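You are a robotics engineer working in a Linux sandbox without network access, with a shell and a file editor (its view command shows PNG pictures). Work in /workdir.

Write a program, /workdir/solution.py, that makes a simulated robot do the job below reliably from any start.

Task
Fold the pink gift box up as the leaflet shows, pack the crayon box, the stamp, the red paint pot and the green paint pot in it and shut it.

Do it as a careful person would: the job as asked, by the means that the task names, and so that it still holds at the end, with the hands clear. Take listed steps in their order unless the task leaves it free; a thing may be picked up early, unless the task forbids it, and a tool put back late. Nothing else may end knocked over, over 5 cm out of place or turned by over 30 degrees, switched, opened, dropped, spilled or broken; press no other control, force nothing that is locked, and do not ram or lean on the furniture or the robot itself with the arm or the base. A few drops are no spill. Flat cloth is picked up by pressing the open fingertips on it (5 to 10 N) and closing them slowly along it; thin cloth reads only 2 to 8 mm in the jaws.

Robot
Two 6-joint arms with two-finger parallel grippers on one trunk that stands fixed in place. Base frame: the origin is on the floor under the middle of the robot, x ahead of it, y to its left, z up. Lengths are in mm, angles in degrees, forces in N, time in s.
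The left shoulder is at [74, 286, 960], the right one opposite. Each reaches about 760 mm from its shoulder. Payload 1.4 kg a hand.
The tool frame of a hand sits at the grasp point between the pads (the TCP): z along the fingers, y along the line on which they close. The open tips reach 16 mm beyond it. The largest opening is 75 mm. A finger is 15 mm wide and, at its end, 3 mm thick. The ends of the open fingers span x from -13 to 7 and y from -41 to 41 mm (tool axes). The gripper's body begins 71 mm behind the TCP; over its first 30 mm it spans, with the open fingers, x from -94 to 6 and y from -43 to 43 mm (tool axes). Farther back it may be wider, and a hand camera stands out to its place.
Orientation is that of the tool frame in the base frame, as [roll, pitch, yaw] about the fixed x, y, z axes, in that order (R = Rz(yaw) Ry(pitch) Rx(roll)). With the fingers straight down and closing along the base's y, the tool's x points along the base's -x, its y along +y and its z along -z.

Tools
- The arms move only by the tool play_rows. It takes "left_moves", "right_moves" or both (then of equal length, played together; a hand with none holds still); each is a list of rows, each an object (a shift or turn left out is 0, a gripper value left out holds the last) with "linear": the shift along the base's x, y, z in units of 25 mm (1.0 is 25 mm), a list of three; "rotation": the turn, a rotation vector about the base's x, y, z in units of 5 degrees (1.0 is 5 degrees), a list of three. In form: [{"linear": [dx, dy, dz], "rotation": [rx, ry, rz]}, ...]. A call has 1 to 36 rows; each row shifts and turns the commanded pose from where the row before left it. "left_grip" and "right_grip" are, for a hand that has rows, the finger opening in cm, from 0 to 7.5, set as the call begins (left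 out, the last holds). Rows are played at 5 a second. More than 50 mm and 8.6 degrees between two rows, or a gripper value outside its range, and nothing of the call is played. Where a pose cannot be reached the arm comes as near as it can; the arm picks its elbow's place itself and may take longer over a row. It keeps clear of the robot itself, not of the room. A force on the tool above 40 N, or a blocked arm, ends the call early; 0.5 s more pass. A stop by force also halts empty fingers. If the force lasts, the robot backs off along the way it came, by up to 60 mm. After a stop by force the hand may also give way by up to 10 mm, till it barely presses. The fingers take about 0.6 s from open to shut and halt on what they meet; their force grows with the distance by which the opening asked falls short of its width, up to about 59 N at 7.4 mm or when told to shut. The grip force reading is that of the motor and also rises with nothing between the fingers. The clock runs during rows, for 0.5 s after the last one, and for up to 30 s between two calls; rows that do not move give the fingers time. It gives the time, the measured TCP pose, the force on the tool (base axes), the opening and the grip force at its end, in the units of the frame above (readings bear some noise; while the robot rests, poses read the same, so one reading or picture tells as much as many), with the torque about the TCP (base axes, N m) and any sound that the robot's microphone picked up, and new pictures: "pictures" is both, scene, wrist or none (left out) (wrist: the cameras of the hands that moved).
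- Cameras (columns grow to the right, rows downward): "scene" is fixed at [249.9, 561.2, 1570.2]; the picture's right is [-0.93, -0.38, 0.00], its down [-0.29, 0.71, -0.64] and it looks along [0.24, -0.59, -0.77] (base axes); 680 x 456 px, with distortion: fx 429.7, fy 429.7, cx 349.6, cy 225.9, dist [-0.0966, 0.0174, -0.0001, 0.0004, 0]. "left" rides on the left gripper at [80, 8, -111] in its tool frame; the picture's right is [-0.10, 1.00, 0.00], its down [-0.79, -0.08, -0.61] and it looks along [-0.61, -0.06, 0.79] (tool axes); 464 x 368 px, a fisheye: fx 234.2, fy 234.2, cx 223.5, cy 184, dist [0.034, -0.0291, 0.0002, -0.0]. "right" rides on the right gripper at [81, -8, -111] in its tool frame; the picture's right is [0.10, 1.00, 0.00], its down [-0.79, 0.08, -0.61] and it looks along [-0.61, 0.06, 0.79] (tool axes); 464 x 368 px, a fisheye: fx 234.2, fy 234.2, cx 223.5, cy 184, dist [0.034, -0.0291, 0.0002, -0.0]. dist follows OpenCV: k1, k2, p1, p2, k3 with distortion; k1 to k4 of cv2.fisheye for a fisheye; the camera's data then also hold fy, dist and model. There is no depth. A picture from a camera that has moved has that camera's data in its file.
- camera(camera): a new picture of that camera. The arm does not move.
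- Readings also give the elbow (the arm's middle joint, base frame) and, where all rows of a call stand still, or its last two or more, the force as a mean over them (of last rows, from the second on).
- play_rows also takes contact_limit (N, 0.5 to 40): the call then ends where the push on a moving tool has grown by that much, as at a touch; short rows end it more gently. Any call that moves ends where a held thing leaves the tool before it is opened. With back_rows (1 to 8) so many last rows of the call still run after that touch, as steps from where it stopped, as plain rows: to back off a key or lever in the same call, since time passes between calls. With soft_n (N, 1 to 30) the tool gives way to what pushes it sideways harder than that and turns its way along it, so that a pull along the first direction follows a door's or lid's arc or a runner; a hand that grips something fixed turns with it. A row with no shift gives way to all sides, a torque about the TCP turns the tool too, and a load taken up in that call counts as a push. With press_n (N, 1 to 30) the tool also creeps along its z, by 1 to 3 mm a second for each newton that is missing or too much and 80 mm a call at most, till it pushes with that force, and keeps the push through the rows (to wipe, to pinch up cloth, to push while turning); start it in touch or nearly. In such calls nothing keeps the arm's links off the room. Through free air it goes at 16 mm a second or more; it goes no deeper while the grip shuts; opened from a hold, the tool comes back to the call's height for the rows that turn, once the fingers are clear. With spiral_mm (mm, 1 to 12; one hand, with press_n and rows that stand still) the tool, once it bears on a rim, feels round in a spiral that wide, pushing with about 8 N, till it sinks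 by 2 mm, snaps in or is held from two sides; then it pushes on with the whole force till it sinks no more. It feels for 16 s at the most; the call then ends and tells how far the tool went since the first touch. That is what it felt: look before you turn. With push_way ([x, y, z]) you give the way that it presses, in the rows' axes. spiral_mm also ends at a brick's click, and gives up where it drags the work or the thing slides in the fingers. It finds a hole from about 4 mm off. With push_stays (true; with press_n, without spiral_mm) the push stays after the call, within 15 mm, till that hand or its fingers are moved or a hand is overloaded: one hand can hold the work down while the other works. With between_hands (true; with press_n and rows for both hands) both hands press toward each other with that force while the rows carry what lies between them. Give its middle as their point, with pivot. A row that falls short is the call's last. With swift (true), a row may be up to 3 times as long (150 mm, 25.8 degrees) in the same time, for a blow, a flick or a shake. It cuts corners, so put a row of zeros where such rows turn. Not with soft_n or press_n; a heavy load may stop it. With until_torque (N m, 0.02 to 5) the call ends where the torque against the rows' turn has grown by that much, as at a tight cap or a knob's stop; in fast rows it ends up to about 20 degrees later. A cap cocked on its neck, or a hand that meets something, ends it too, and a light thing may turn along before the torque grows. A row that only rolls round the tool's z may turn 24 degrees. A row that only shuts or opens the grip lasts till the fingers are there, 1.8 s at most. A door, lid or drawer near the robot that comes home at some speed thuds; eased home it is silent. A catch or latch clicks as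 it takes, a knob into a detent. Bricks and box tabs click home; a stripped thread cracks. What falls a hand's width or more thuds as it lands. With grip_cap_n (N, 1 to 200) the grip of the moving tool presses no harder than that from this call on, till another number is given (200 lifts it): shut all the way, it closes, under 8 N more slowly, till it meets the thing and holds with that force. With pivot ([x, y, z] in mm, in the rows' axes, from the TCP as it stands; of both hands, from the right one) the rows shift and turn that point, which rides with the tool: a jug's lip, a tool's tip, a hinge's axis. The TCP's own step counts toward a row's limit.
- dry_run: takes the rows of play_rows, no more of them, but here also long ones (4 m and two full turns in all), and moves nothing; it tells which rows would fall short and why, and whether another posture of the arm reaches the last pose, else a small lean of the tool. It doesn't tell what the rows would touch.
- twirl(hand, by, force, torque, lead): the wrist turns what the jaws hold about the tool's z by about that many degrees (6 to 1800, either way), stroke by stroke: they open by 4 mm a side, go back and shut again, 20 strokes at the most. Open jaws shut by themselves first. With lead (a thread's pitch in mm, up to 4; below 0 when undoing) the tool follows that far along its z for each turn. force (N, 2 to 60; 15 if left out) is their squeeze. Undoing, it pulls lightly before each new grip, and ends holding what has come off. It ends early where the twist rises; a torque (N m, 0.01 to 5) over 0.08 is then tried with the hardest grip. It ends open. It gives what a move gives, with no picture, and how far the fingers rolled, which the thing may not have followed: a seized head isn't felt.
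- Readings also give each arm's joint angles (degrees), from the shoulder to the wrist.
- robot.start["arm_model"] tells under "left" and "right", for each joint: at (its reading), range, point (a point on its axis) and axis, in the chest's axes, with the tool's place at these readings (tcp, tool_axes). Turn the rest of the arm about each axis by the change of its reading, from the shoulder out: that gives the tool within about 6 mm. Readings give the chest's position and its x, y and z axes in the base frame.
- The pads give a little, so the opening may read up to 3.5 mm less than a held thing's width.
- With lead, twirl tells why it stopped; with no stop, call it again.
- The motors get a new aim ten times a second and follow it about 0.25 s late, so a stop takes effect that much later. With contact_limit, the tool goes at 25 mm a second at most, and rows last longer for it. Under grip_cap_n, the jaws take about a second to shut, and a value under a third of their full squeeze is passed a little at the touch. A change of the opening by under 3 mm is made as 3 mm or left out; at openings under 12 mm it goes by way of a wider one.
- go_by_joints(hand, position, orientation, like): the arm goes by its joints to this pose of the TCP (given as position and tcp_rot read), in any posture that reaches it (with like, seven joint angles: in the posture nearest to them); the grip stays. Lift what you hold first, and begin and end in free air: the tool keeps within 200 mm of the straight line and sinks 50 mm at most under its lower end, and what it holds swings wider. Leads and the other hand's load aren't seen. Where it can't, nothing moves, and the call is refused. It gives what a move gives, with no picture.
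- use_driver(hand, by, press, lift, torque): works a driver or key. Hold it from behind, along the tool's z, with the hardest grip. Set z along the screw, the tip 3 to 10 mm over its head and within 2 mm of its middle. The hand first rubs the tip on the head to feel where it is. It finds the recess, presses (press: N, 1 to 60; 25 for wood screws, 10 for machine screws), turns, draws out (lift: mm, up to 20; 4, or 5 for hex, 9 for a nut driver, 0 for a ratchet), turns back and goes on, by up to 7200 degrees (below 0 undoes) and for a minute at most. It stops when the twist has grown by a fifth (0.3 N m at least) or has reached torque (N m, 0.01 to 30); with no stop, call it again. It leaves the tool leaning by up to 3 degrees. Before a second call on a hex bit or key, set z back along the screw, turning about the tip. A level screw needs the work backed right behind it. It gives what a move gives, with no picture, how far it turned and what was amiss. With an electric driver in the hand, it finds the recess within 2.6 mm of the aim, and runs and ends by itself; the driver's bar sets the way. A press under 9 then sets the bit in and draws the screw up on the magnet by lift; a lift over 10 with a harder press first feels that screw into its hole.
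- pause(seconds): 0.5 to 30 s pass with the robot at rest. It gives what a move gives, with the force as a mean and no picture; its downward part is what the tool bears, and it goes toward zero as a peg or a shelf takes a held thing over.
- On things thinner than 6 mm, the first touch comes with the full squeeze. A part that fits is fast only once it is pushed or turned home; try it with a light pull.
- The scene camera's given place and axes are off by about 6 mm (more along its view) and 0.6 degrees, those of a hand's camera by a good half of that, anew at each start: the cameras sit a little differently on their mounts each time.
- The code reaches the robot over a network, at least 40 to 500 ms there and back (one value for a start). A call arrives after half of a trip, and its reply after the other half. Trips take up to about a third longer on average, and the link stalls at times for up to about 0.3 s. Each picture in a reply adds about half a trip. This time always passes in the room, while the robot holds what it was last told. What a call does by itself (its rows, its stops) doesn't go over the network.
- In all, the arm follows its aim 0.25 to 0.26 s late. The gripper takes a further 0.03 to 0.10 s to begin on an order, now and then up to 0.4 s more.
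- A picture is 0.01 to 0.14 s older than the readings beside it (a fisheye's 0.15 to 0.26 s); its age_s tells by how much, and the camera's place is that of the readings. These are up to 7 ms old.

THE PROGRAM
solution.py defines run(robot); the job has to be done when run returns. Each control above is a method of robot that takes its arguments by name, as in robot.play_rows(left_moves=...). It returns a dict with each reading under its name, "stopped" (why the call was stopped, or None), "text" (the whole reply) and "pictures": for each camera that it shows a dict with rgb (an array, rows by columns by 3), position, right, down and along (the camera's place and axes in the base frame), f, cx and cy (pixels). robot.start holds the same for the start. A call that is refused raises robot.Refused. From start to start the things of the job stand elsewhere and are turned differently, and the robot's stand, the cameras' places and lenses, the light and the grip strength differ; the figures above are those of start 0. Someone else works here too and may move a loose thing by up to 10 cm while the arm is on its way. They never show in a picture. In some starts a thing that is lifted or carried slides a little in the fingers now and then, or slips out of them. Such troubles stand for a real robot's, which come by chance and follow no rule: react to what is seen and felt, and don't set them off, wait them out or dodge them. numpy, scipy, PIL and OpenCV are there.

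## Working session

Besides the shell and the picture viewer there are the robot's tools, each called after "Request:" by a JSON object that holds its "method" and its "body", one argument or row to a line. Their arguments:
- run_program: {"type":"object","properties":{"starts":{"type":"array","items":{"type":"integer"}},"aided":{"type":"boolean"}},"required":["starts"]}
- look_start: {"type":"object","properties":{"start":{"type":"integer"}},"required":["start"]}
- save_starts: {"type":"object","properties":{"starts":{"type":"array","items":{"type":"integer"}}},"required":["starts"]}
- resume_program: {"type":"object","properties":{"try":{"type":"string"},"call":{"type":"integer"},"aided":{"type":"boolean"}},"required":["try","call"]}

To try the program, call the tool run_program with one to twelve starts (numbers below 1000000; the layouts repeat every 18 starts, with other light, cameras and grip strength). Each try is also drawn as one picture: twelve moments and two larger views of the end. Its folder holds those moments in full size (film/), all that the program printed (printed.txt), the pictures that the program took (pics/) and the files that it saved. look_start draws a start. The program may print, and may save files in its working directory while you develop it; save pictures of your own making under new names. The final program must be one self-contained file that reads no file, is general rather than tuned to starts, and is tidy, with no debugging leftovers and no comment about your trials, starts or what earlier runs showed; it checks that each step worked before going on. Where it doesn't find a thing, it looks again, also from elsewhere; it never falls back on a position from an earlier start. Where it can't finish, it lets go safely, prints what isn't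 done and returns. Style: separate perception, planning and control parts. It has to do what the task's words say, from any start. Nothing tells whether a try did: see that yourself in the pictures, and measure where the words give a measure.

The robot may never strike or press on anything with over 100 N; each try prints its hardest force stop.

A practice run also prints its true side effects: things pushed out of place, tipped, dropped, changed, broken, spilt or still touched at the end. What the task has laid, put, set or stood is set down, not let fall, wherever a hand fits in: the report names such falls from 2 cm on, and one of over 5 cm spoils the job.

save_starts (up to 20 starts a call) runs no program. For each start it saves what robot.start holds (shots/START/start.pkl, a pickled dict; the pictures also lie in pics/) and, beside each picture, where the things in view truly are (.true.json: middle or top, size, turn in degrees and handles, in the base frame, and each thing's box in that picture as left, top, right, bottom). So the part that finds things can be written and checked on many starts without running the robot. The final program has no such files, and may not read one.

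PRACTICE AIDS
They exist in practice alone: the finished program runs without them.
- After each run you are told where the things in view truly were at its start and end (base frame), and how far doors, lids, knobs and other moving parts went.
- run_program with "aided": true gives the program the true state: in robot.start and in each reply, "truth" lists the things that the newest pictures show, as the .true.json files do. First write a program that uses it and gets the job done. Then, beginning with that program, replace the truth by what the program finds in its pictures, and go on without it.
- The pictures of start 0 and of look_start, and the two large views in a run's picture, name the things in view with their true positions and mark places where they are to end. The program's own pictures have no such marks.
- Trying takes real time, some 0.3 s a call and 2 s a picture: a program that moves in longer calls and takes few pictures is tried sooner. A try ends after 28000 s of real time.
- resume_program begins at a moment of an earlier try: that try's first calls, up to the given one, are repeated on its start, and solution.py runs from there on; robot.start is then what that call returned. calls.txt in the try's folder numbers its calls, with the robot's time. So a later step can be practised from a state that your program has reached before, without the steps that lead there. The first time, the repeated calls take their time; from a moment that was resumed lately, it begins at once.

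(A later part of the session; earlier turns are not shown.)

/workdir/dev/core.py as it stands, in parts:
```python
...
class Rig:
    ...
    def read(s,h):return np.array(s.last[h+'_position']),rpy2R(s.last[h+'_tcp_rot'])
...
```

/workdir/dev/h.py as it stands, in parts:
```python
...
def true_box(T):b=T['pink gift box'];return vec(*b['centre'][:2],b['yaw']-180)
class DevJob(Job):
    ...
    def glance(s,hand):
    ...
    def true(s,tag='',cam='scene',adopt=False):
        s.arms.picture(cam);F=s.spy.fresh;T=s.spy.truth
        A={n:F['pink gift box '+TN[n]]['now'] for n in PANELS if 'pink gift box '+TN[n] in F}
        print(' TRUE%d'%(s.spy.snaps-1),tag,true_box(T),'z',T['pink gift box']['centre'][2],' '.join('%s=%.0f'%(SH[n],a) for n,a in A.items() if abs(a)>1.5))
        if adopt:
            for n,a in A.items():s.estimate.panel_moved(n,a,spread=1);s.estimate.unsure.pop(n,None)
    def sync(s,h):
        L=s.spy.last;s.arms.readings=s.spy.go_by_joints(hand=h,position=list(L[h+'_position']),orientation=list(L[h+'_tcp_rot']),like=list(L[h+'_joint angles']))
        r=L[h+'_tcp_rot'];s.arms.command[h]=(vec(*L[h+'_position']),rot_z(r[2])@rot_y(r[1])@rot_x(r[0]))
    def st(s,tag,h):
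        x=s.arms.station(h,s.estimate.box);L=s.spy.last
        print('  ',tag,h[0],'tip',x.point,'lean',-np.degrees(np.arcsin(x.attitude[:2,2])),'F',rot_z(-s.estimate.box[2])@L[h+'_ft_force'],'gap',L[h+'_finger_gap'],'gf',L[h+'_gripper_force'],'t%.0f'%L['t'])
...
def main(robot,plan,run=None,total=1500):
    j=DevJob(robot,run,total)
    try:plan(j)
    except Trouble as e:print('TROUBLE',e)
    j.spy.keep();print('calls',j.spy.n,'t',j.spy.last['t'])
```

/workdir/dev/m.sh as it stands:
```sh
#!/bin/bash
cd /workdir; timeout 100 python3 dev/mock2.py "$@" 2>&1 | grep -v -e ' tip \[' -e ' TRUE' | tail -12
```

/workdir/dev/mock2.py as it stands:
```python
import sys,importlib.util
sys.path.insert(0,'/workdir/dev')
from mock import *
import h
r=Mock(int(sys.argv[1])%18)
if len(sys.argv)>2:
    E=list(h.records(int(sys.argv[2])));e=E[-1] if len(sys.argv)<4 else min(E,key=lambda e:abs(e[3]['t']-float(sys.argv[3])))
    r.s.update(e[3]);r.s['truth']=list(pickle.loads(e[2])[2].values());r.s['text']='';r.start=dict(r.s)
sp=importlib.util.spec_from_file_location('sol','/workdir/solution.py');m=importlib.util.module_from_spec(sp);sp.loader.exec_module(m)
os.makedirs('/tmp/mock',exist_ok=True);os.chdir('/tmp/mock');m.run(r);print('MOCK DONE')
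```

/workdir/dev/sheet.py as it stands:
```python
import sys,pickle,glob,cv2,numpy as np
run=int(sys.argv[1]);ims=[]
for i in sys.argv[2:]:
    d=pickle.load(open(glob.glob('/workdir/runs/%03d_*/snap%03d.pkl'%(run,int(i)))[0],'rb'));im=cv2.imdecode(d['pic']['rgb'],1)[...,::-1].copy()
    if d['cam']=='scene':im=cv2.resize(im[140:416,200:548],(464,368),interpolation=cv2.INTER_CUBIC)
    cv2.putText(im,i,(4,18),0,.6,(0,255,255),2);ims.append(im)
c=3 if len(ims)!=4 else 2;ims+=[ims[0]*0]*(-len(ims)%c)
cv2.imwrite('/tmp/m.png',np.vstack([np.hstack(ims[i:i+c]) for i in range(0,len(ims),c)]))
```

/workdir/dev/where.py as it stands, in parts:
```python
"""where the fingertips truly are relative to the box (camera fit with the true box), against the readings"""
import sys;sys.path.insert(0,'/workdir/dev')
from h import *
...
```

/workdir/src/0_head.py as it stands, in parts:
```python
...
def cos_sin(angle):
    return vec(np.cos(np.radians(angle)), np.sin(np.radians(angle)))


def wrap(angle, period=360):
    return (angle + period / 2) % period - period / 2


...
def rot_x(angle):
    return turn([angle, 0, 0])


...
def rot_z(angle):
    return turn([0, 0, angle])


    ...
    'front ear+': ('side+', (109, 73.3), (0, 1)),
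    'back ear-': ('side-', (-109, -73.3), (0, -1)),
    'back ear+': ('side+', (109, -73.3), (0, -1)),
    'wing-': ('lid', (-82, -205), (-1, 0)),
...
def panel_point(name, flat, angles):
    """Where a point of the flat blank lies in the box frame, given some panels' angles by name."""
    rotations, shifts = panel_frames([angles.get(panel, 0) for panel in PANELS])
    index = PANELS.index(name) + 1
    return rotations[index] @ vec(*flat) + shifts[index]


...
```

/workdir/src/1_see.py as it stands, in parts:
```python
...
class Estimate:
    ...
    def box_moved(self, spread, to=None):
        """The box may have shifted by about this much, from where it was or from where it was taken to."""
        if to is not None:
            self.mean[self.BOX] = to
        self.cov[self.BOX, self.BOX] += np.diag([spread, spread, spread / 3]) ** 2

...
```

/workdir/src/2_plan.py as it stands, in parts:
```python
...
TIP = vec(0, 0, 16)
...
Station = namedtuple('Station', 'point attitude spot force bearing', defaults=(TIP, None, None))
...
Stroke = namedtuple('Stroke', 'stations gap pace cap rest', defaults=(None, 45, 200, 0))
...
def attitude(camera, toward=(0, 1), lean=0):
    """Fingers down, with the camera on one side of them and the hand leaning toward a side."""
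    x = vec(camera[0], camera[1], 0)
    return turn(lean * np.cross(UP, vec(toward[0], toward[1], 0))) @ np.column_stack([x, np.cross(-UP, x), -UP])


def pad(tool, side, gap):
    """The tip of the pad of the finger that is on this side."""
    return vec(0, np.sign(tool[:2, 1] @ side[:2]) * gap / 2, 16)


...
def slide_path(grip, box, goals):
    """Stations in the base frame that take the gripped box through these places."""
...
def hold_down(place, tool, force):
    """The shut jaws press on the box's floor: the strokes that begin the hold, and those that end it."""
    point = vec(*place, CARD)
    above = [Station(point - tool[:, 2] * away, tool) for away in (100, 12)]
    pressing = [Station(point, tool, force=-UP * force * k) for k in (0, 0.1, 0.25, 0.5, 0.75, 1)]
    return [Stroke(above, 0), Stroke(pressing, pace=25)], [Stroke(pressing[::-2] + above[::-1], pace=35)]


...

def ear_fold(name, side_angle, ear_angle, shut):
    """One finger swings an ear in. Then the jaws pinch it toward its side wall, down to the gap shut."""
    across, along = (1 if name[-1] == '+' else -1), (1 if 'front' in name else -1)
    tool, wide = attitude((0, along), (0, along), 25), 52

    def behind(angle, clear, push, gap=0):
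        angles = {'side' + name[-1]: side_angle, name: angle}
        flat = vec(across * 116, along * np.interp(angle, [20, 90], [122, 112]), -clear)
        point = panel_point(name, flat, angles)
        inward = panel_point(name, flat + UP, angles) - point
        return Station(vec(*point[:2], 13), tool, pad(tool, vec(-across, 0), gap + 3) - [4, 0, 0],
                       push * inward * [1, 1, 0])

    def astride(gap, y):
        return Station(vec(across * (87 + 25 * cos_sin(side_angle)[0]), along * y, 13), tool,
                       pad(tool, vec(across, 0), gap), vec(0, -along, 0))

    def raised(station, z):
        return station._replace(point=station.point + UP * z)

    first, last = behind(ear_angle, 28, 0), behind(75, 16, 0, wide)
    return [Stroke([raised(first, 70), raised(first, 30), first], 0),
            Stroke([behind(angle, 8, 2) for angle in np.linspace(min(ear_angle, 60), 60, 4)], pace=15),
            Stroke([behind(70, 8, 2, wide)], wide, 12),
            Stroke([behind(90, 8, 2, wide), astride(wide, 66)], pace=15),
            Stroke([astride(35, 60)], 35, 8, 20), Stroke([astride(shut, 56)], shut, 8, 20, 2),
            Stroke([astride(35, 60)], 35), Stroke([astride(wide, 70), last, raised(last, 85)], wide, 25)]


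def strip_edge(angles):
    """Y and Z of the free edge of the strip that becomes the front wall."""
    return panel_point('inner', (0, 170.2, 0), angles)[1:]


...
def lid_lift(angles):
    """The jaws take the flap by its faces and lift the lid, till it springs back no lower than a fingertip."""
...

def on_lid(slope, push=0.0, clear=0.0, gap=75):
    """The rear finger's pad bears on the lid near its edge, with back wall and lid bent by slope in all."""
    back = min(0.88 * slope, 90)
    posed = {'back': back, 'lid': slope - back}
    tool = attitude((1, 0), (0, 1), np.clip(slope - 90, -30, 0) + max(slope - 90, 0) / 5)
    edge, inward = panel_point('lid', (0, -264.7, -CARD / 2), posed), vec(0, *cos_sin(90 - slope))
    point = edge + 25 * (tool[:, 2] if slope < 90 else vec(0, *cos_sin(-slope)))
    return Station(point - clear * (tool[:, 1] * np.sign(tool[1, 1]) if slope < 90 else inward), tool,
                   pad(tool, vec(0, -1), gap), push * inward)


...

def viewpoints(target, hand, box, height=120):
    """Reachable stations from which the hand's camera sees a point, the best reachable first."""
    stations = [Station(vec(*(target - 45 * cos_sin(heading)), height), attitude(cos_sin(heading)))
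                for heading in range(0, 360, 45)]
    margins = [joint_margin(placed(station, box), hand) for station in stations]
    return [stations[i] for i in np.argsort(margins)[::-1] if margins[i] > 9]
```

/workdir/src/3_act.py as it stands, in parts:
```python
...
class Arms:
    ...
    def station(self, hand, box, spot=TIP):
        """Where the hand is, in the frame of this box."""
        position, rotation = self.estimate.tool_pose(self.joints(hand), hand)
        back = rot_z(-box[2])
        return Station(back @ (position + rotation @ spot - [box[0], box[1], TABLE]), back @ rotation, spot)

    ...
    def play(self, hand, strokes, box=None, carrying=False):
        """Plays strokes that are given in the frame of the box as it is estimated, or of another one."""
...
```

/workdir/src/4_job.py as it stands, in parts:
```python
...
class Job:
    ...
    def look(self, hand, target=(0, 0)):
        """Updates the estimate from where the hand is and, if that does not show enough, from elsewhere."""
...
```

View /workdir/start0/pics/000_scene.png

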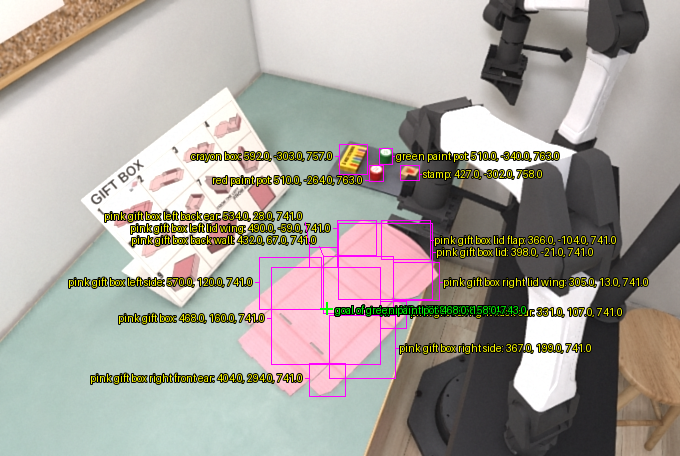

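```bash
cd /workdir; python3 - <<'E'
p=open('src/2_plan.py').read()
a=p.index('def ear_fold'); b=p.index('def strip_edge')
new='''def ear_fold(name, side_angle, ear_angle):
    """One finger swings an ear in. Then the jaws pinch it toward its side wall."""
    across, along = (1 if name[-1] == '+' else -1), (1 if 'front' in name else -1)
    tool, wide, shut = attitude((0, along), (0, along), 25), 52, 14

    def behind(angle, clear, push, gap=wide):
        angles = {'side' + name[-1]: side_angle, name: angle}
        flat = vec(across * 116, along * np.interp(angle, [20, 90], [117 + 4 * along, 109 + 2 * along]), -clear)
        point = panel_point(name, flat, angles)
        inward = panel_point(name, flat + UP, angles) - point
        return Station(vec(*point[:2], 13), tool, pad(tool, vec(-across, 0), gap + 3) - [4, 0, 0],
                       push * inward * [1, 1, 0])

    def astride(gap, y):
        return Station(vec(across * (87 + 25 * cos_sin(side_angle)[0]), along * y, 13), tool,
                       pad(tool, vec(across, 0), gap), vec(0, -along, 0))

    def raised(station, z):
        return station._replace(point=station.point + UP * z)

    first, last, begun = behind(ear_angle, 26, 0, 0), behind(75, 16, 0), min(ear_angle + 15, 60)
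    return [Stroke([raised(first, 70), raised(first, 30), first], 0), Stroke([behind(begun, 8, 1)], wide, 12),
            Stroke([behind(angle, 8, 2) for angle in np.linspace(begun, 90, 5)[1:]] + [astride(wide, 66)], pace=15),
            Stroke([astride(35, 60)], 35, 8, 20), Stroke([astride(shut, 56)], shut, 8, 20, 2),
            Stroke([astride(35, 60)], 35), Stroke([astride(wide, 70), last, raised(last, 85)], wide, 25)]


'''
p=p[:a]+new+p[b:]
a=p.index('def on_lid'); b=p.index('def viewpoints')
new='''def on_lid(slope, push=0.0, clear=0.0):
    """The shut fingers bear on the lid near its edge, with back wall and lid bent by slope in all."""
    back = min(0.88 * slope, 89)
    tool, inward = attitude((1, 0), (0, 1), np.interp(slope, [70, 180], [-30, -15])), vec(0, *cos_sin(slope - 90)) * [1, 1, -1]
    edge = panel_point('lid', (0, -264.7, -CARD / 2), {'back': back, 'lid': slope - back})
    under = slope < 72
    inset = np.interp(slope, [110, 160], [28, 45]) * (vec(0, *cos_sin(-72)) if under else vec(0, *cos_sin(-slope)))
    return Station(edge + inset - clear * (vec(0, *cos_sin(18)) if under else inward), tool,
                   pad(tool, vec(0, 1), 6) + [2, 0, 0], push * inward)


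def lid_push(first, last, push=2):
    count = int(abs(last - first) / 8) + 2
    return [Stroke([on_lid(slope, push) for slope in np.linspace(first, last, count)[1:]], pace=25, rest=1)]


def lid_approach(slope):
    behind = on_lid(slope, clear=22)
    return [Stroke([behind._replace(point=behind.point - 70 * behind.attitude[:, 2]), behind], 0, 40)]


def fence(y, z, push=0.0):
    """The shut fingers, leaning away from the box, have their tips here."""
    tool = attitude((1, 0), (0, 1), 45)
    return Station(vec(0, y, z), tool, pad(tool, vec(0, -1), 6) + [2, 0, 0], vec(0, -push, 0))


# What is packed: length, width (across the jaws) and height, the fingertips' height on it, the hand's lean toward
# its camera, and its place in the box.
Good = namedtuple('Good', 'length width height grip lean place')
GOODS = {'green paint pot': Good(38, 38, 31, 12, 15, (-49, 29)), 'stamp': Good(40, 40, 21, 6, 15, (0, 29)),
         'red paint pot': Good(38, 38, 31, 12, 15, (49, 29)), 'crayon box': Good(95, 52, 18, 5, 0, (0, -31))}


def holding(good, place, heading, tilt=0, force=None):
    """The jaws are about a thing whose foot is at this place, with the camera toward the heading."""
    camera = cos_sin(heading)
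    tool = attitude(camera, camera, good.lean) @ rot_x(tilt)
    return Station(place + UP * (good.grip + good.width / 2 * abs(cos_sin(tilt)[1])), tool, TIP + [2, 0, 0], force)


def pick_up(good, place, heading, tilt=0):
    """The strokes that take a thing from above, and those that lift it."""
    above, grip = (holding(good, place + UP * z, heading, tilt) for z in (50, 0))
    return ([Stroke([above], min(good.width + 24, 75)), Stroke([grip], pace=20, rest=1), Stroke([], 0, cap=12, rest=3)],
            [Stroke([holding(good, vec(*place[:2], 75), heading, tilt)], pace=30, cap=12)])


def put_down(good, shift):
    """The strokes that set a held thing at its place in the box, and those that leave it there."""
    def over(z, force=None):
        return holding(good, vec(*good.place, CARD + z) - shift, 0, force=force)

    return ([Stroke([over(70)], pace=35, cap=12), Stroke([over(12), over(0, -2.5 * UP)], pace=18, cap=12, rest=1)],
            [Stroke([over(0)], good.width + 9, rest=1), Stroke([over(35), over(95)], pace=30)])


'''
p=p[:a]+new+p[b:]
open('src/2_plan.py','w').write(p)
E
cat > solution.py <<'E'
import sys
sys.path.insert(0,'/workdir/dev')
from h import *
def plan(j):
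    A=j.arms
    j.sync('right');j.true('','right',True)
    H=hold_down((0,12),attitude((1,0),(0,1),35),22);A.play('right',H[0]);j.estimate.box_moved(3);j.glance('left')
    for n in('back ear-','back ear+'):
        A.play('left',ear_fold(n,89,0));j.true(n,'left',True)
    A.play('left',lid_lift(j.angles()));j.true('lifted','scene',True)
    a=j.angles();s=max(a['back']+a['lid'],15);A.play('left',lid_approach(s))
    A.play('left',lid_push(s,100));j.true('100','scene')
    A.play('left',lid_push(100,126));j.st('126','left');j.true('126','scene')
    A.play('left',lid_push(126,60,0)+[Stroke([on_lid(60,clear=30)])]);j.true('back','scene',True)
    A.play('right',H[1]);j.estimate.box_moved(3);j.look('right')
    for n,g in GOODS.items():
        t=j.spy.truth[n];c=vec(*t['centre'][:2],8)
        h=180 if 'pot' in n else 180+wrap(t['yaw'],90) if n=='stamp' else 270+wrap(t['yaw']-90,180)
        P=pick_up(g,c,h);A.play('right',P[0],BASE_FRAME);print(n,A.gap('right'),A.readings['right_gripper_force']);A.play('right',P[1],BASE_FRAME,True)
        P=put_down(g,np.zeros(3));A.play('right',P[0],carrying=True);j.st('down','right');A.play('right',P[1]);j.true(n,'right')
        print(rot_z(-j.estimate.box[2])@(vec(*j.spy.truth[n]['centre'])-[*true_box(j.spy.truth)[:2],740]),j.spy.truth[n]['yaw'])
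    j.estimate.box_moved(3);j.glance('right')
    A.play('right',[Stroke([fence(110,120),fence(100,38)],0),Stroke([fence(79,38)],pace=15)])
    a=j.angles();s=a['back']+a['lid']
    for a,b in((s-10,110),(110,140),(140,160),(160,170),(170,184)):
        A.play('left',lid_push(a,b));j.st('lid','left');j.true(str(b),'scene')
    A.play('right',[Stroke([fence(120,60),Station(vec(0,200,120),attitude((1,0)))])])
    for f in(6,12):A.play('left',[Stroke([on_lid(180,f)],pace=15,rest=2)]);j.st('lid','left');j.true('press','scene')
    A.play('left',[Stroke([on_lid(180,clear=c) for c in(5,60)],pace=20),Stroke([Station(vec(0,-110,130),attitude((1,0)))])]);j.true('off','scene');j.true('','left')
def run(robot):main(robot,plan,62)
E
dev/m.sh 11 62 510
```

```text
   mock: unreachable 68 right [338. 115. 824.] [52. 78. 14. 88. 90. 52.]
   MARGIN right -10.2 [  0.  -31.   19.6] [53.1 84.3 13.8 81.9 90.  52.7]
   MARGIN right -10.2 [  0.  -31.    7.6] [53.1 85.5 13.8 80.7 90.  52.7]
   mock: unreachable 69 right [337. 114. 807.] [52. 78. 19. 84. 90. 52.]
   MARGIN right -10.2 [  0.  -31.    7.6] [53.1 85.5 13.8 80.7 90.  52.7]
   mock: unreachable 70 right [337. 115. 763.] [52. 85. 14. 83. 90. 52.]
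   MARGIN right -10.2 [  0.  -31.   42.6] [53.1 82.  13.8 84.3 90.  52.7]
   MARGIN right -10.2 [  0.  -31.  102.6] [53.1 76.1 13.8 90.2 90.  52.7]
   mock: unreachable 71 right [336. 113. 779.] [52. 82. 17. 83. 90. 52.]
[-109.5  442.9   17. ] -88.0
calls 94 t 634.9999999999993
MOCK DONE
```

```bash
cd /workdir; python3 - <<'E'
p=open('solution.py').read()
p=p.replace("""    H=hold_down""","""    above,grip=(Station(vec(0,73,z),attitude((1,0))) for z in(100,20));goal=vec(360,55,-180)
    A.play('right',[Stroke([above],36),Stroke([grip],pace=25),Stroke([],0,cap=25)])
    A.play('right',[Stroke(slide_path(grip,j.estimate.box,[goal]),pace=30,cap=25,rest=1)],BASE_FRAME);j.estimate.box_moved(8,goal)
    A.play('right',[Stroke([],36),Stroke([above],pace=40)]);j.look('right')
    H=hold_down""")
open('solution.py','w').write(p)
E
dev/m.sh 11 62 510
```

```text
[-30. 478.  23.] -71.0
stamp 0.0 0.1
[ 52. 438.  18.] -97.0
red paint pot 0.0 0.1
[-32. 402.  23.] -111.0
crayon box 0.0 0.1
   mock: unreachable 74 right [368.  80. 836.] [47. 75. 18. 88. 90. 47.]
   MARGIN right -10.2 [  0.  -31.  102.6] [48.1 74.4 13.8 91.8 90.  48.1]
   mock: unreachable 77 right [379.  91. 857.] [47. 74. 14. 88. 90. 47.]
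[-113.  442.   17.] -88.0
calls 100 t 639.5999999999995
MOCK DONE
```

Request:
{"method": "resume_program", "body": {
  "try": "062_start11",
  "call": 296,
  "aided": true
}}

```text
start 11: the program ran to its end; ended at 696 s after 104 calls; force stops 0; side effects: none; picture: runs/064_start11/film.png
truly, at the start (base frame, mm): pink gift box middle [401.0, 124.0, 741.0], turned -179.0 degrees; crayon box middle [475.0, -313.0, 757.0], turned -88.0 degrees; pink gift box inside top [402.0, 122.0, 743.0], turned -179.0 degrees; stamp middle [310.0, -309.0, 758.0], turned -97.0 degrees; red paint pot middle [394.0, -273.0, 763.0], turned -111.0 degrees; green paint pot middle [392.0, -349.0, 763.0], turned -71.0 degrees; pink gift box right back ear middle [295.0, 23.0, 741.0], turned to 0.0 degrees (shut 90.0, open 0.0); pink gift box right side middle [292.0, 122.0, 741.0], turned to 0.0 degrees (shut 90.0, open 0.0); goods board middle [390.0, -311.0, 744.0], turned -91.0 degrees; pink gift box right lid wing middle [307.0, -74.0, 741.0], turned to 0.0 degrees (shut 90.0, open 0.0); pink gift box back wall middle [404.0, 25.0, 741.0], turned to -0.0 degrees (shut 90.0, open 0.0); pink gift box lid flap middle [408.0, -158.0, 741.0], turned to 0.0 degrees (shut 90.0, open 0.0); pink gift box lid middle [406.0, -69.0, 741.0], turned to 0.0 degrees (shut 90.0, open 0.0); pink gift box right front ear middle [290.0, 223.0, 741.0], turned to -0.0 degrees (shut 90.0, open 0.0); pink gift box front wall middle [399.0, 223.0, 741.0], turned to -0.0 degrees (shut 90.0, open 0.0); pink gift box wall top middle [398.0, 249.0, 741.0], turned to -0.0 degrees (shut 90.0, open 0.0)
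truly, at the end (base frame, mm): pink gift box middle [363.0, 48.0, 741.0], turned -4.0 degrees; crayon box middle [367.0, 74.0, 752.0], turned 177.0 degrees; pink gift box inside top [363.0, 50.0, 743.0], turned -4.0 degrees; stamp middle [360.0, 14.0, 753.0], turned -94.0 degrees; red paint pot middle [313.0, 18.0, 758.0], turned -115.0 degrees; green paint pot middle [411.0, 11.0, 758.0], turned -74.0 degrees; pink gift box lid middle [375.0, 235.0, 769.0], turned to 22.9 degrees (shut 90.0, open 0.0); pink gift box left back ear middle [306.0, 129.0, 764.0], turned to 82.2 degrees (shut 90.0, open 0.0); pink gift box right back ear middle [436.0, 134.0, 764.0], turned to 48.7 degrees (shut 90.0, open 0.0); pink gift box back wall middle [369.0, 147.0, 741.0], turned to 0.0 degrees (shut 90.0, open 0.0); pink gift box left lid wing middle [292.0, 237.0, 786.0], turned to 89.5 degrees (shut 90.0, open 0.0); pink gift box right lid wing middle [457.0, 226.0, 786.0], turned to 88.2 degrees (shut 90.0, open 0.0); pink gift box lid flap middle [378.0, 294.0, 814.0], turned to 89.1 degrees (shut 90.0, open 0.0); pink gift box wall top middle [358.0, -25.0, 786.0], turned to 91.0 degrees (shut 90.0, open 0.0); pink gift box front wall middle [358.0, -29.0, 764.0], turned to 89.4 degrees (shut 90.0, open 0.0); pink gift box inner wall middle [358.0, -21.0, 764.0], turned to 88.1 degrees (shut 90.0, open 0.0)
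truly, parts that move: pink gift box right back ear turns from 90 (shut) to 0 (open) degrees: 0 at the start, 0 to 111.9 on the way, 48.7 at the end; pink gift box right side turns from 90 (shut) to 0 (open) degrees: 0 at the start, 0 to 90.7 on the way, 89.2 at the end; pink gift box right lid wing turns from 90 (shut) to 0 (open) degrees: 0 at the start, 0 to 88.2 on the way, 88.2 at the end; pink gift box back wall turns from 90 (shut) to 0 (open) degrees: -0 at the start, -0.8 to 4.7 on the way, 0 at the end; pink gift box lid flap turns from 90 (shut) to 0 (open) degrees: 0 at the start, 0 to 93 on the way, 89.1 at the end; pink gift box lid turns from 90 (shut) to 0 (open) degrees: 0 at the start, 0 to 50.1 on the way, 22.9 at the end; pink gift box right front ear turns from 90 (shut) to 0 (open) degrees: -0 at the start, -0 to -0 on the way, -0 at the end; pink gift box front wall turns from 90 (shut) to 0 (open) degrees: -0 at the start, -0 to 89.5 on the way, 89.4 at the end
89 s-=89 fe+=90 be-=49 w-=88 w+=90
[-49.8  34.5  18. ] -74.0
stamp 39.6 11.8
   down r tip [ 2.  32.2 10. ] lean [14.3 -0.6] F [0.4 0.1 3.8] gap 39.6 gf 12.1 t624
 TRUE11 stamp [ 363.   48. -184.] z 742.0 front=89 top=91 inner=88 lid=32 flap=89 s-=89 s+=89 fe+=90 w-=88 w+=90
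[ 1.3 34.1 14. ] -94.0
red paint pot 36.8 10.7
   down r tip [50.1 32.8 14.6] lean [14.2 -0.6] F [5.  6.3 3.6] gap 36.8 gf 11.2 t642
 TRUE12 red paint pot [ 363.   48. -184.] z 741.0 front=89 top=91 inner=88 lid=32 flap=89 s-=89 s+=89 be+=82 w-=88 w+=90
[48.4 32.5 18. ] -115.0
crayon box 51.6 15.1
   down r tip [ -0.6 -27.6   8.8] lean [-0.2 -0.4] F [0.5 1.  3.5] gap 51.6 gf 15.1 t661
   MARGIN right -7.6 [  0.  -31.  102.6] [47.3 73.1 16.4 90.5 90.  50.2]
 TRUE13 crayon box [ 363.   48. -184.] z 741.0 top=91 lid=32 flap=89 s-=89 s+=89 be-=49 be+=82 w-=88 w+=90
[ -2.7 -26.2  12. ] 177.0
 see14 t664 r ok 167/198 [0.6 5.5 1.5] 
   lid l tip [  1.  -35.7 153.7] lean [ -0.2 -26.1] F [ 1.5 -0.2  0. ] gap 0.0 gf 40.9 t675
 TRUE15 110 [ 363.   48. -184.] z 742.0 front=89 top=91 inner=88 lid=23 s-=89 s+=89 fe+=90 be-=49 be+=82
   lid l tip [ -0.5   1.4 111.5] lean [ -0.2 -21.1] F [ 0.  -1.   0.7] gap 0.0 gf 41.2 t677
 TRUE16 140 [ 363.   48. -184.] z 742.0 front=89 top=91 inner=88 lid=23 s-=89 s+=89 fe+=90 be-=49 be+=82
   lid l tip [ 0.7 10.6 77.1] lean [ -0.2 -17.7] F [ 1.2 -0.5  0.2] gap 0.0 gf 41.2 t679
 TRUE17 160 [ 363.   48. -184.] z 742.0 front=89 top=91 inner=88 lid=23 s-=89 s+=89 fe+=90 be-=49 be+=82
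   lid l tip [ 1.4 13.6 58.8] lean [ -0.2 -15.9] F [1.5 0.2 0.7] gap 0.0 gf 41.0 t682
 TRUE18 170 [ 363.   48. -184.] z 742.0 front=89 top=91 inner=88 lid=23 s-=89 s+=89 fe+=90 be-=49 be+=82
   lid l tip [ 3.2 12.2 34.7] lean [ -0.5 -13.8] F [ 0.3 -0.3  0.7] gap 0.0 gf 41.0 t684
 TRUE19 184 [ 363.   48. -184.] z 742.0 front=89 top=91 inner=88 lid=23 s-=89 s+=89 fe+=90 be-=49 be+=82
   lid l tip [ 5.4  6.6 31.1] lean [ -0.8 -12.1] F [ 0.  -0.2  0.2] gap 0.0 gf 41.1 t688
 TRUE20 press [ 363.   48. -184.] z 742.0 front=89 top=91 inner=88 lid=23 s-=89 s+=89 fe+=90 be-=49 be+=82
   lid l tip [10.2 -1.9 20.2] lean [-1.8 -9.6] F [-0.8  0.9  3.5] gap 0.0 gf 41.2 t691
 TRUE21 press [ 363.   48. -184.] z 741.0 front=89 top=91 inner=88 lid=23 s-=89 s+=89 fe+=90 be-=49 be+=82
 TRUE22 off [ 363.   48. -184.] z 741.0 front=89 top=91 inner=88 lid=23 flap=89 be-=49 be+=82 w-=88 w+=90
 TRUE23  [ 363.   48. -184.] z 741.0 front=89 top=91 inner=88 lid=23 flap=89 be-=49 be+=82 w-=88 w+=90
calls 104 t 694.9
```

```bash
cd /workdir; head -14 runs/064_start11/printed.txt | cut -c1-170; python3 dev/sheet.py 64 2 3 4 10 13 23
```

```text
restored 0.2
 TRUE0  [ 362.  129. -180.] z 742.0 front=89 top=88 inner=91 flap=93 s-=89 s+=89 fe+=90 w-=88 w+=90
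 see1 t524 r ok 230/257 [-0.2  1.9  0.8] 
 see2 t530 l ok 191/208 [ 1.3 -0.7  0.7] 
 TRUE3 back ear- [ 364.   51. -183.] z 741.0 front=89 top=91 inner=88 s-=90 s+=89 be-=48 w-=88
 TRUE4 back ear+ [ 364.   51. -183.] z 741.0 front=89 top=91 inner=88 s-=90 s+=89 be-=48 be+=82 w+=90
 TRUE5 lifted [ 364.   51. -183.] z 741.0 front=89 top=91 inner=88 lid=20 flap=88 s-=89 s+=89 be+=82 w+=90
 TRUE6 100 [ 364.   51. -183.] z 741.0 front=89 top=91 inner=88 lid=32 s-=89 s+=89 be-=49 be+=82 w+=90
   126 l tip [  0.5 -13.3 132.9] lean [ -0.4 -23.1] F [ 1.2 -1.  -0.2] gap 0.0 gf 40.7 t583
 TRUE7 126 [ 364.   51. -183.] z 741.0 front=89 top=91 inner=88 lid=32 s-=89 s+=89 be-=49 be+=82 w+=90
 TRUE8 back [ 364.   51. -183.] z 741.0 front=89 top=91 inner=88 lid=32 flap=89 s-=89 s+=89 be+=82 w+=90
 see9 t591 r ok 171/187 [0.1 2.4 1.1] 
green paint pot 37.2 9.6
   down r tip [-48.   32.   15.8] lean [14.2 -0.4] F [4.8 4.9 5. ] gap 37.2 gf 8.9 t606
```

View /tmp/m.png

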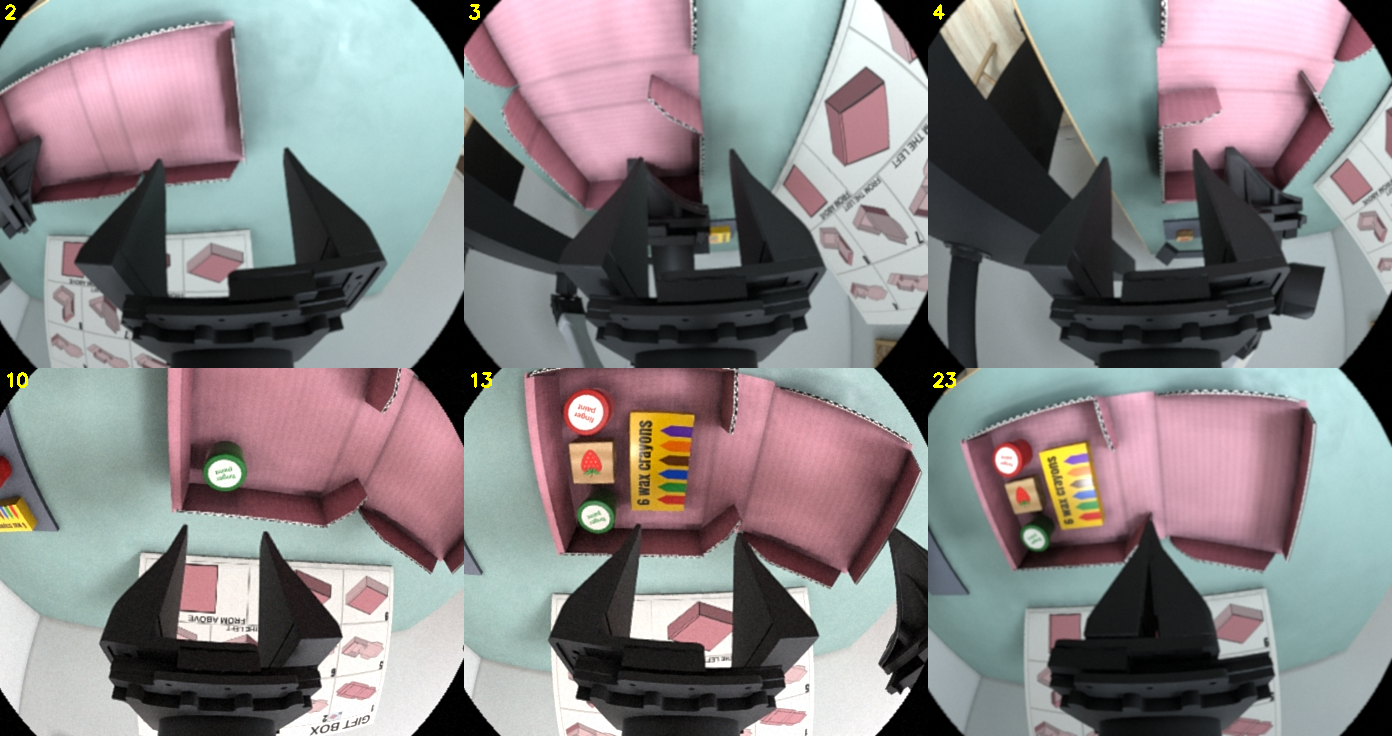

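```bash
cd /workdir; python3 - <<'E'
p=open('src/2_plan.py').read()
p=p.replace("""np.linspace(begun, 90, 5)[1:]] + [astride(wide, 66)], pace=15),
            Stroke([astride(35, 60)], 35, 8, 20), Stroke([astride(shut, 56)], shut, 8, 20, 2),
            Stroke([astride(35, 60)], 35), Stroke([astride(wide, 70), last, raised(last, 85)], wide, 25)]""","""np.linspace(begun, 90, 5)[1:]], pace=15),
            Stroke([astride(34, 66)], 34, 12, 20), Stroke([astride(24, 60)], 24, 8, 20),
            Stroke([astride(shut, 56)], shut, 8, 20, 2), Stroke([astride(30, 62)], 30),
            Stroke([astride(34, 84), last, raised(last, 85)], 40, 25)]""")
p=p.replace("behind(75, 16, 0), min","behind(75, 16, 0, 40), min")
p=p.replace("Stroke([over(35), over(95)], pace=30)","Stroke([over(35), over(70)], pace=30)")
open('src/2_plan.py','w').write(p)
p=open('solution.py').read()
p=p.replace("j.true(n,'left',True)","j.true(n,'left',True);j.estimate.box_moved(4);j.glance('left')")
p=p.replace("""j.true(n,'right')
        print(rot_z(-j.estimate.box[2])@(vec(*j.spy.truth[n]['centre'])-[*true_box(j.spy.truth)[:2],740]),j.spy.truth[n]['yaw'])
""","\n").replace("j.st('down','right');","").replace("print(n,A.gap('right'),A.readings['right_gripper_force']);","")
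open('solution.py','w').write(p)
E
dev/m.sh 11 62 510
```

```text
restored 0.0
   mock: unreachable 73 right [368.  80. 836.] [47. 75. 18. 88. 90. 47.]
   mock: unreachable 76 right [368.  80. 836.] [47. 75. 18. 88. 90. 47.]
calls 98 t 639.3999999999995
MOCK DONE
```

Request:
{"method": "resume_program", "body": {
  "try": "062_start11",
  "call": 296,
  "aided": true
}}

```text
start 11: the program ran to its end; ended at 698 s after 104 calls; force stops 0; side effects: gift box lid is still touched; picture: runs/065_start11/film.png
truly, at the start (base frame, mm): pink gift box middle [401.0, 124.0, 741.0], turned -179.0 degrees; crayon box middle [475.0, -313.0, 757.0], turned -88.0 degrees; pink gift box inside top [402.0, 122.0, 743.0], turned -179.0 degrees; stamp middle [310.0, -309.0, 758.0], turned -97.0 degrees; red paint pot middle [394.0, -273.0, 763.0], turned -111.0 degrees; green paint pot middle [392.0, -349.0, 763.0], turned -71.0 degrees; pink gift box right back ear middle [295.0, 23.0, 741.0], turned to 0.0 degrees (shut 90.0, open 0.0); pink gift box right side middle [292.0, 122.0, 741.0], turned to 0.0 degrees (shut 90.0, open 0.0); goods board middle [390.0, -311.0, 744.0], turned -91.0 degrees; pink gift box right lid wing middle [307.0, -74.0, 741.0], turned to 0.0 degrees (shut 90.0, open 0.0); pink gift box back wall middle [404.0, 25.0, 741.0], turned to -0.0 degrees (shut 90.0, open 0.0); pink gift box lid flap middle [408.0, -158.0, 741.0], turned to 0.0 degrees (shut 90.0, open 0.0); pink gift box lid middle [406.0, -69.0, 741.0], turned to 0.0 degrees (shut 90.0, open 0.0); pink gift box right front ear middle [290.0, 223.0, 741.0], turned to -0.0 degrees (shut 90.0, open 0.0); pink gift box front wall middle [399.0, 223.0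, 741.0], turned to -0.0 degrees (shut 90.0, open 0.0); pink gift box wall top middle [398.0, 249.0, 741.0], turned to -0.0 degrees (shut 90.0, open 0.0)
truly, at the end (base frame, mm): pink gift box middle [358.0, 53.0, 741.0], turned 0.0 degrees; crayon box middle [355.0, 74.0, 752.0], turned -180.0 degrees; pink gift box inside top [358.0, 54.0, 743.0], turned 0.0 degrees; stamp middle [360.0, 19.0, 753.0], turned -90.0 degrees; red paint pot middle [311.0, 18.0, 758.0], turned -111.0 degrees; green paint pot middle [409.0, 19.0, 758.0], turned -71.0 degrees; pink gift box lid middle [359.0, 151.0, 848.0], turned to 43.8 degrees (shut 90.0, open 0.0); pink gift box lid flap middle [359.0, 126.0, 917.0], turned to 92.1 degrees (shut 90.0, open 0.0); pink gift box right lid wing middle [441.0, 133.0, 849.0], turned to 88.1 degrees (shut 90.0, open 0.0); pink gift box left lid wing middle [276.0, 133.0, 849.0], turned to 89.5 degrees (shut 90.0, open 0.0); pink gift box back wall middle [359.0, 143.0, 759.0], turned to 51.6 degrees (shut 90.0, open 0.0); pink gift box right back ear middle [420.0, 127.0, 764.0], turned to 86.7 degrees (shut 90.0, open 0.0); pink gift box left back ear middle [297.0, 128.0, 764.0], turned to 86.4 degrees (shut 90.0, open 0.0); pink gift box wall top middle [358.0, -21.0, 786.0], turned to 91.8 degrees (shut 90.0, open 0.0); pink gift box front wall middle [358.0, -24.0, 764.0], turned to 89.3 degrees (shut 90.0, open 0.0); pink gift box inner wall middle [358.0, -17.0, 764.0], turned to 87.3 degrees (shut 90.0, open 0.0)
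truly, parts that move: pink gift box right back ear turns from 90 (shut) to 0 (open) degrees: 0 at the start, 0 to 163.1 on the way, 86.7 at the end; pink gift box right side turns from 90 (shut) to 0 (open) degrees: 0 at the start, 0 to 89.8 on the way, 89.7 at the end; pink gift box right lid wing turns from 90 (shut) to 0 (open) degrees: 0 at the start, 0 to 88.2 on the way, 88.1 at the end; pink gift box back wall turns from 90 (shut) to 0 (open) degrees: -0 at the start, -0.1 to 90.6 on the way, 51.6 at the end; pink gift box lid flap turns from 90 (shut) to 0 (open) degrees: 0 at the start, 0 to 93 on the way, 92.1 at the end; pink gift box lid turns from 90 (shut) to 0 (open) degrees: 0 at the start, -0.6 to 74.4 on the way, 43.8 at the end; pink gift box right front ear turns from 90 (shut) to 0 (open) degrees: -0 at the start, -0 to -0 on the way, -0 at the end; pink gift box front wall turns from 90 (shut) to 0 (open) degrees: -0 at the start, -0 to 89.5 on the way, 89.3 at the end
90 s+=89 be-=84 w-=88
 see4 t546 l ok 93/132 [1.6 3.8 1.4] 
 TRUE5 back ear+ [ 358.   54. -180.] z 741.0 front=89 top=92 inner=88 s-=90 s+=90 fe+=90 be-=84 be+=83 w+=90
 see6 t560 l ok 126/146 [2.3 3.4 0.9] 
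 TRUE7 lifted [ 358.   54. -180.] z 741.0 front=89 top=92 inner=88 flap=92 s-=90 s+=90 fe+=90 be-=84 be+=83
 TRUE8 100 [ 358.   54. -180.] z 741.0 front=89 top=92 inner=88 back=90 lid=10 flap=92 s-=90 s+=89 fe+=90 w-=88
   126 l tip [ -1.4 -13.6 136.4] lean [  0.  -23.2] F [ 0.6 -1.3  1.4] gap 0.0 gf 36.6 t588
 TRUE9 126 [ 358.   54. -180.] z 741.0 front=89 top=92 inner=88 back=91 lid=34 flap=92 s-=90 s+=89 fe+=90 w-=88
 TRUE10 back [ 358.   54. -180.] z 741.0 front=89 top=92 inner=88 lid=14 flap=92 s-=90 s+=89 fe+=90 w-=88 w+=90
 see11 t596 r ok 137/213 [1.8 1.9 0.6] 
 see12 t667 r ok 153/244 [3.4 5.  0.2] back -0/43 
   lid l tip [ -1.  -38.2 152.7] lean [ -0.4 -25.7] F [ 2.1 -1.3 -0.4] gap 0.0 gf 36.6 t676
 TRUE13 110 [ 358.   53. -180.] z 741.0 front=89 top=92 inner=88 lid=23 flap=92 s-=90 s+=89 fe+=90 w-=88 w+=90
   lid l tip [ -1.6   2.8 113.9] lean [ -0.2 -21.3] F [ 2.3 -0.7  1.4] gap 0.0 gf 36.4 t679
 TRUE14 140 [ 358.   53. -180.] z 741.0 front=89 top=92 inner=88 back=90 lid=49 flap=92 s-=90 fe+=90 w-=88 w+=90
   lid l tip [-1.3 14.6 80.1] lean [ -0.1 -18.2] F [ 0.4 -0.5  1.7] gap 0.0 gf 36.4 t681
 TRUE15 160 [ 358.   53. -180.] z 741.0 front=89 top=92 inner=88 back=90 lid=69 flap=92 s-=90 fe+=90 w-=88 w+=90
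   lid l tip [-1.1 16.8 70.6] lean [ -0.3 -17.1] F [ 1.3 -3.5  7.2] gap 0.0 gf 36.2 t683
 TRUE16 170 [ 358.   53. -180.] z 741.0 front=89 top=92 inner=87 back=91 lid=74 flap=92 s-=90 fe+=90 w-=88 w+=90
   lid l tip [-0.9 17.1 68.6] lean [ -0.7 -16.6] F [ 3.3 -6.  15.6] gap 0.0 gf 36.6 t685
 TRUE17 184 [ 358.   53. -180.] z 741.0 front=89 top=92 inner=87 back=91 lid=74 flap=92 s-=90 fe+=90 w-=88 w+=90
   lid l tip [-0.7 17.  68.4] lean [ -0.9 -16.3] F [ 1.9 -5.1 16.8] gap 0.0 gf 36.3 t690
 TRUE18 press [ 358.   53. -180.] z 741.0 front=89 top=92 inner=87 back=90 lid=74 flap=92 s-=90 fe+=90 w-=88 w+=90
   lid l tip [-0.5 16.4 67.5] lean [ -1.  -16.1] F [-0.4 -3.3 22.2] gap 0.0 gf 36.1 t692
 TRUE19 press [ 358.   53. -180.] z 741.0 front=89 top=92 inner=87 back=90 lid=74 flap=92 s-=90 fe+=90 w-=88 w+=90
 TRUE20 off [ 358.   53. -180.] z 741.0 front=89 top=92 inner=87 back=52 lid=44 flap=92 be-=87 be+=86 w-=88 w+=90
 TRUE21  [ 358.   53. -180.] z 741.0 front=89 top=92 inner=87 back=52 lid=44 flap=92 be-=87 be+=86 w-=88 w+=90
calls 104 t 696.5
```

```bash
cd /workdir; awk '$2>664 && $2<678' runs/065_start11/calls.txt; cp solution.py dev/exp_065.py
cat > solution.py <<'E'
import sys
sys.path.insert(0,'/workdir/dev')
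from h import *
def plan(j):
    A=j.arms
    A.play('left',lid_push(55,158));j.st('lid','left');j.true('158','right')
    A.play('right',[Stroke([fence(90,42),fence(88,60),fence(72,60)],pace=15),Stroke([fence(63,57,2.5)],pace=8,rest=1)]);j.st('tuck','right');j.true('tuck','right')
    for a,b in((158,164),(164,170)):
        A.play('left',lid_push(a,b,3));j.st('lid','left');j.st('tuck','right');j.true(str(b),'right')
    A.play('right',[Stroke([fence(85,60),fence(130,70)],pace=20)]);j.true('out','right')
    for a,b in((170,176),(176,181)):
        A.play('left',lid_push(a,b,3));j.st('lid','left');j.true(str(b),'right')
    for f in(6,12):A.play('left',[Stroke([on_lid(180,f)],pace=15,rest=2)]);j.st('lid','left');j.true('press','right')
    A.play('left',[Stroke([on_lid(180,clear=c) for c in(0,10)],pace=10)]);j.true('off','right')
    A.play('left',[Stroke([on_lid(180,clear=60)],pace=20),Stroke([Station(vec(0,-150,130),attitude((1,0)))])]);j.true('off','scene');j.true('','right')
def run(robot):main(robot,plan,65)
E
dev/m.sh 11 65 672
```

```text
377 664.7 s play_rows
378 666.7 s play_rows
379 667.1 s camera
380 670.3 s play_rows
381 671.6 s play_rows
382 676.3 s play_rows
383 676.6 s camera
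restored 0.0
calls 25 t 689.8999999999999
MOCK DONE
```

Request:
{"method": "resume_program", "body": {
  "try": "065_start11",
  "call": 381,
  "aided": true
}}

```text
start 11: the program ran to its end; ended at 702 s after 25 calls; force stops 0; side effects: none; picture: runs/066_start11/film.png
truly, at the start (base frame, mm): pink gift box middle [401.0, 124.0, 741.0], turned -179.0 degrees; crayon box middle [475.0, -313.0, 757.0], turned -88.0 degrees; pink gift box inside top [402.0, 122.0, 743.0], turned -179.0 degrees; stamp middle [310.0, -309.0, 758.0], turned -97.0 degrees; red paint pot middle [394.0, -273.0, 763.0], turned -111.0 degrees; green paint pot middle [392.0, -349.0, 763.0], turned -71.0 degrees; pink gift box right back ear middle [295.0, 23.0, 741.0], turned to 0.0 degrees (shut 90.0, open 0.0); pink gift box right side middle [292.0, 122.0, 741.0], turned to 0.0 degrees (shut 90.0, open 0.0); goods board middle [390.0, -311.0, 744.0], turned -91.0 degrees; pink gift box right lid wing middle [307.0, -74.0, 741.0], turned to 0.0 degrees (shut 90.0, open 0.0); pink gift box back wall middle [404.0, 25.0, 741.0], turned to -0.0 degrees (shut 90.0, open 0.0); pink gift box lid flap middle [408.0, -158.0, 741.0], turned to 0.0 degrees (shut 90.0, open 0.0); pink gift box lid middle [406.0, -69.0, 741.0], turned to 0.0 degrees (shut 90.0, open 0.0); pink gift box right front ear middle [290.0, 223.0, 741.0], turned to -0.0 degrees (shut 90.0, open 0.0); pink gift box front wall middle [399.0, 223.0, 741.0], turned to -0.0 degrees (shut 90.0, open 0.0); pink gift box wall top middle [398.0, 249.0, 741.0], turned to -0.0 degrees (shut 90.0, open 0.0)
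truly, at the end (base frame, mm): pink gift box middle [359.0, 52.0, 741.0], turned 0.0 degrees; crayon box middle [355.0, 74.0, 752.0], turned -180.0 degrees; pink gift box inside top [359.0, 54.0, 743.0], turned 0.0 degrees; stamp middle [361.0, 19.0, 753.0], turned -90.0 degrees; red paint pot middle [311.0, 18.0, 758.0], turned -111.0 degrees; green paint pot middle [410.0, 19.0, 758.0], turned -70.0 degrees; pink gift box lid middle [359.0, 153.0, 848.0], turned to 43.1 degrees (shut 90.0, open 0.0); pink gift box wall top middle [359.0, -21.0, 786.0], turned to 91.6 degrees (shut 90.0, open 0.0); pink gift box lid flap middle [359.0, 130.0, 918.0], turned to 90.8 degrees (shut 90.0, open 0.0); pink gift box front wall middle [359.0, -25.0, 764.0], turned to 89.3 degrees (shut 90.0, open 0.0); pink gift box inner wall middle [359.0, -17.0, 764.0], turned to 87.5 degrees (shut 90.0, open 0.0); pink gift box left front ear middle [301.0, -21.0, 764.0], turned to 89.6 degrees (shut 90.0, open 0.0); pink gift box right lid wing middle [441.0, 136.0, 850.0], turned to 88.1 degrees (shut 90.0, open 0.0); pink gift box left lid wing middle [277.0, 136.0, 850.0], turned to 89.5 degrees (shut 90.0, open 0.0); pink gift box back wall middle [359.0, 143.0, 759.0], turned to 50.4 degrees (shut 90.0, open 0.0); pink gift box right back ear middle [420.0, 127.0, 764.0], turned to 86.6 degrees (shut 90.0, open 0.0)
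truly, parts that move: pink gift box right back ear turns from 90 (shut) to 0 (open) degrees: 0 at the start, 0 to 163.1 on the way, 86.6 at the end; pink gift box right side turns from 90 (shut) to 0 (open) degrees: 0 at the start, 0 to 89.8 on the way, 89.7 at the end; pink gift box right lid wing turns from 90 (shut) to 0 (open) degrees: 0 at the start, 0 to 88.2 on the way, 88.1 at the end; pink gift box back wall turns from 90 (shut) to 0 (open) degrees: -0 at the start, -0.1 to 90.6 on the way, 50.4 at the end; pink gift box lid flap turns from 90 (shut) to 0 (open) degrees: 0 at the start, 0 to 101.9 on the way, 90.8 at the end; pink gift box lid turns from 90 (shut) to 0 (open) degrees: 0 at the start, -0.6 to 74.5 on the way, 43.1 at the end; pink gift box right front ear turns from 90 (shut) to 0 (open) degrees: -0 at the start, -0 to -0 on the way, -0 at the end; pink gift box front wall turns from 90 (shut) to 0 (open) degrees: -0 at the start, -0 to 89.5 on the way, 89.3 at the end
restored 0.2
   lid l tip [-1.2 14.  83.9] lean [ -0.1 -18.9] F [ 0.6 -1.3  2.9] gap 0.0 gf 36.6 t676
 TRUE0 158 [ 358.   53. -180.] z 741.0 front=89 top=92 inner=88 back=90 lid=67 flap=92 s-=90 fe+=90 w-=88 w+=90
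   tuck r tip [-0.7 63.2 59.4] lean [ 0.1 45.5] F [ 1.1  1.1 -0.2] gap 0.0 gf 40.4 t680
 TRUE1 tuck [ 358.   53. -180.] z 741.0 front=89 top=92 inner=88 back=90 lid=67 flap=102 s-=90 fe+=90 w-=88 w+=90
   lid l tip [-1.4 15.2 81.1] lean [ -0.2 -18.2] F [-0.1 -1.7  4.4] gap 0.0 gf 36.4 t682
   tuck r tip [-1.4 64.5 56.1] lean [ 0.2 45. ] F [ 2.2  1.7 -0.3] gap 0.0 gf 40.9 t682
 TRUE2 164 [ 359.   53. -180.] z 741.0 front=89 top=92 inner=88 back=90 lid=68 flap=101 s-=90 fe+=90 w-=88 w+=90
   lid l tip [-1.6 17.  76.7] lean [ -0.1 -17.5] F [ 5.  -4.8  8.5] gap 0.0 gf 36.8 t684
   tuck r tip [-1.5 68.4 51.4] lean [ 0.7 43.3] F [ 0.4  1.7 -1.6] gap 0.0 gf 40.9 t684
 TRUE3 170 [ 359.   52. -180.] z 741.0 front=89 top=92 inner=88 back=90 lid=70 flap=96 s-=90 fe+=90 w-=88 w+=90
 TRUE4 out [ 359.   52. -180.] z 741.0 front=89 top=92 inner=88 back=90 lid=74 flap=91 s-=90 fe+=90 w-=88 w+=90
   lid l tip [-2.1 18.1 69.9] lean [ -0.2 -17.2] F [ 1.9 -4.3 10.5] gap 0.0 gf 35.8 t688
 TRUE5 176 [ 359.   52. -180.] z 741.0 front=89 top=92 inner=88 back=90 lid=74 flap=91 s-=90 fe+=90 w-=88 w+=90
   lid l tip [-2.  18.2 69.1] lean [ -0.4 -16.9] F [ 3.  -5.6 13.9] gap 0.0 gf 36.1 t690
 TRUE6 181 [ 359.   52. -180.] z 741.0 front=89 top=92 inner=88 back=91 lid=74 flap=91 s-=90 fe+=90 w-=88 w+=90
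   lid l tip [-2.  18.  68.8] lean [ -0.7 -16.7] F [-0.4 -3.7 16.1] gap 0.0 gf 36.2 t692
 TRUE7 press [ 359.   52. -180.] z 741.0 front=89 top=92 inner=88 back=90 lid=74 flap=91 s-=90 fe+=90 w-=88 w+=90
   lid l tip [-1.4 17.8 67.9] lean [ -0.8 -16.5] F [-0.8 -3.1 22. ] gap 0.0 gf 36.3 t694
 TRUE8 press [ 359.   52. -180.] z 741.0 front=89 top=92 inner=88 back=90 lid=74 flap=91 s-=90 fe+=90 w-=88 w+=90
 TRUE9 off [ 359.   52. -180.] z 741.0 front=89 top=92 inner=88 back=90 lid=74 flap=91 s-=90 fe+=90 w-=88 w+=90
 TRUE10 off [ 359.   52. -180.] z 741.0 front=89 top=92 inner=88 back=50 lid=43 flap=91 fe+=90 be-=87 w-=88 w+=90
 TRUE11  [ 359.   52. -180.] z 741.0 front=89 top=92 inner=88 back=50 lid=43 flap=91 fe+=90 be-=87 w-=88 w+=90
calls 25 t 700.5
```

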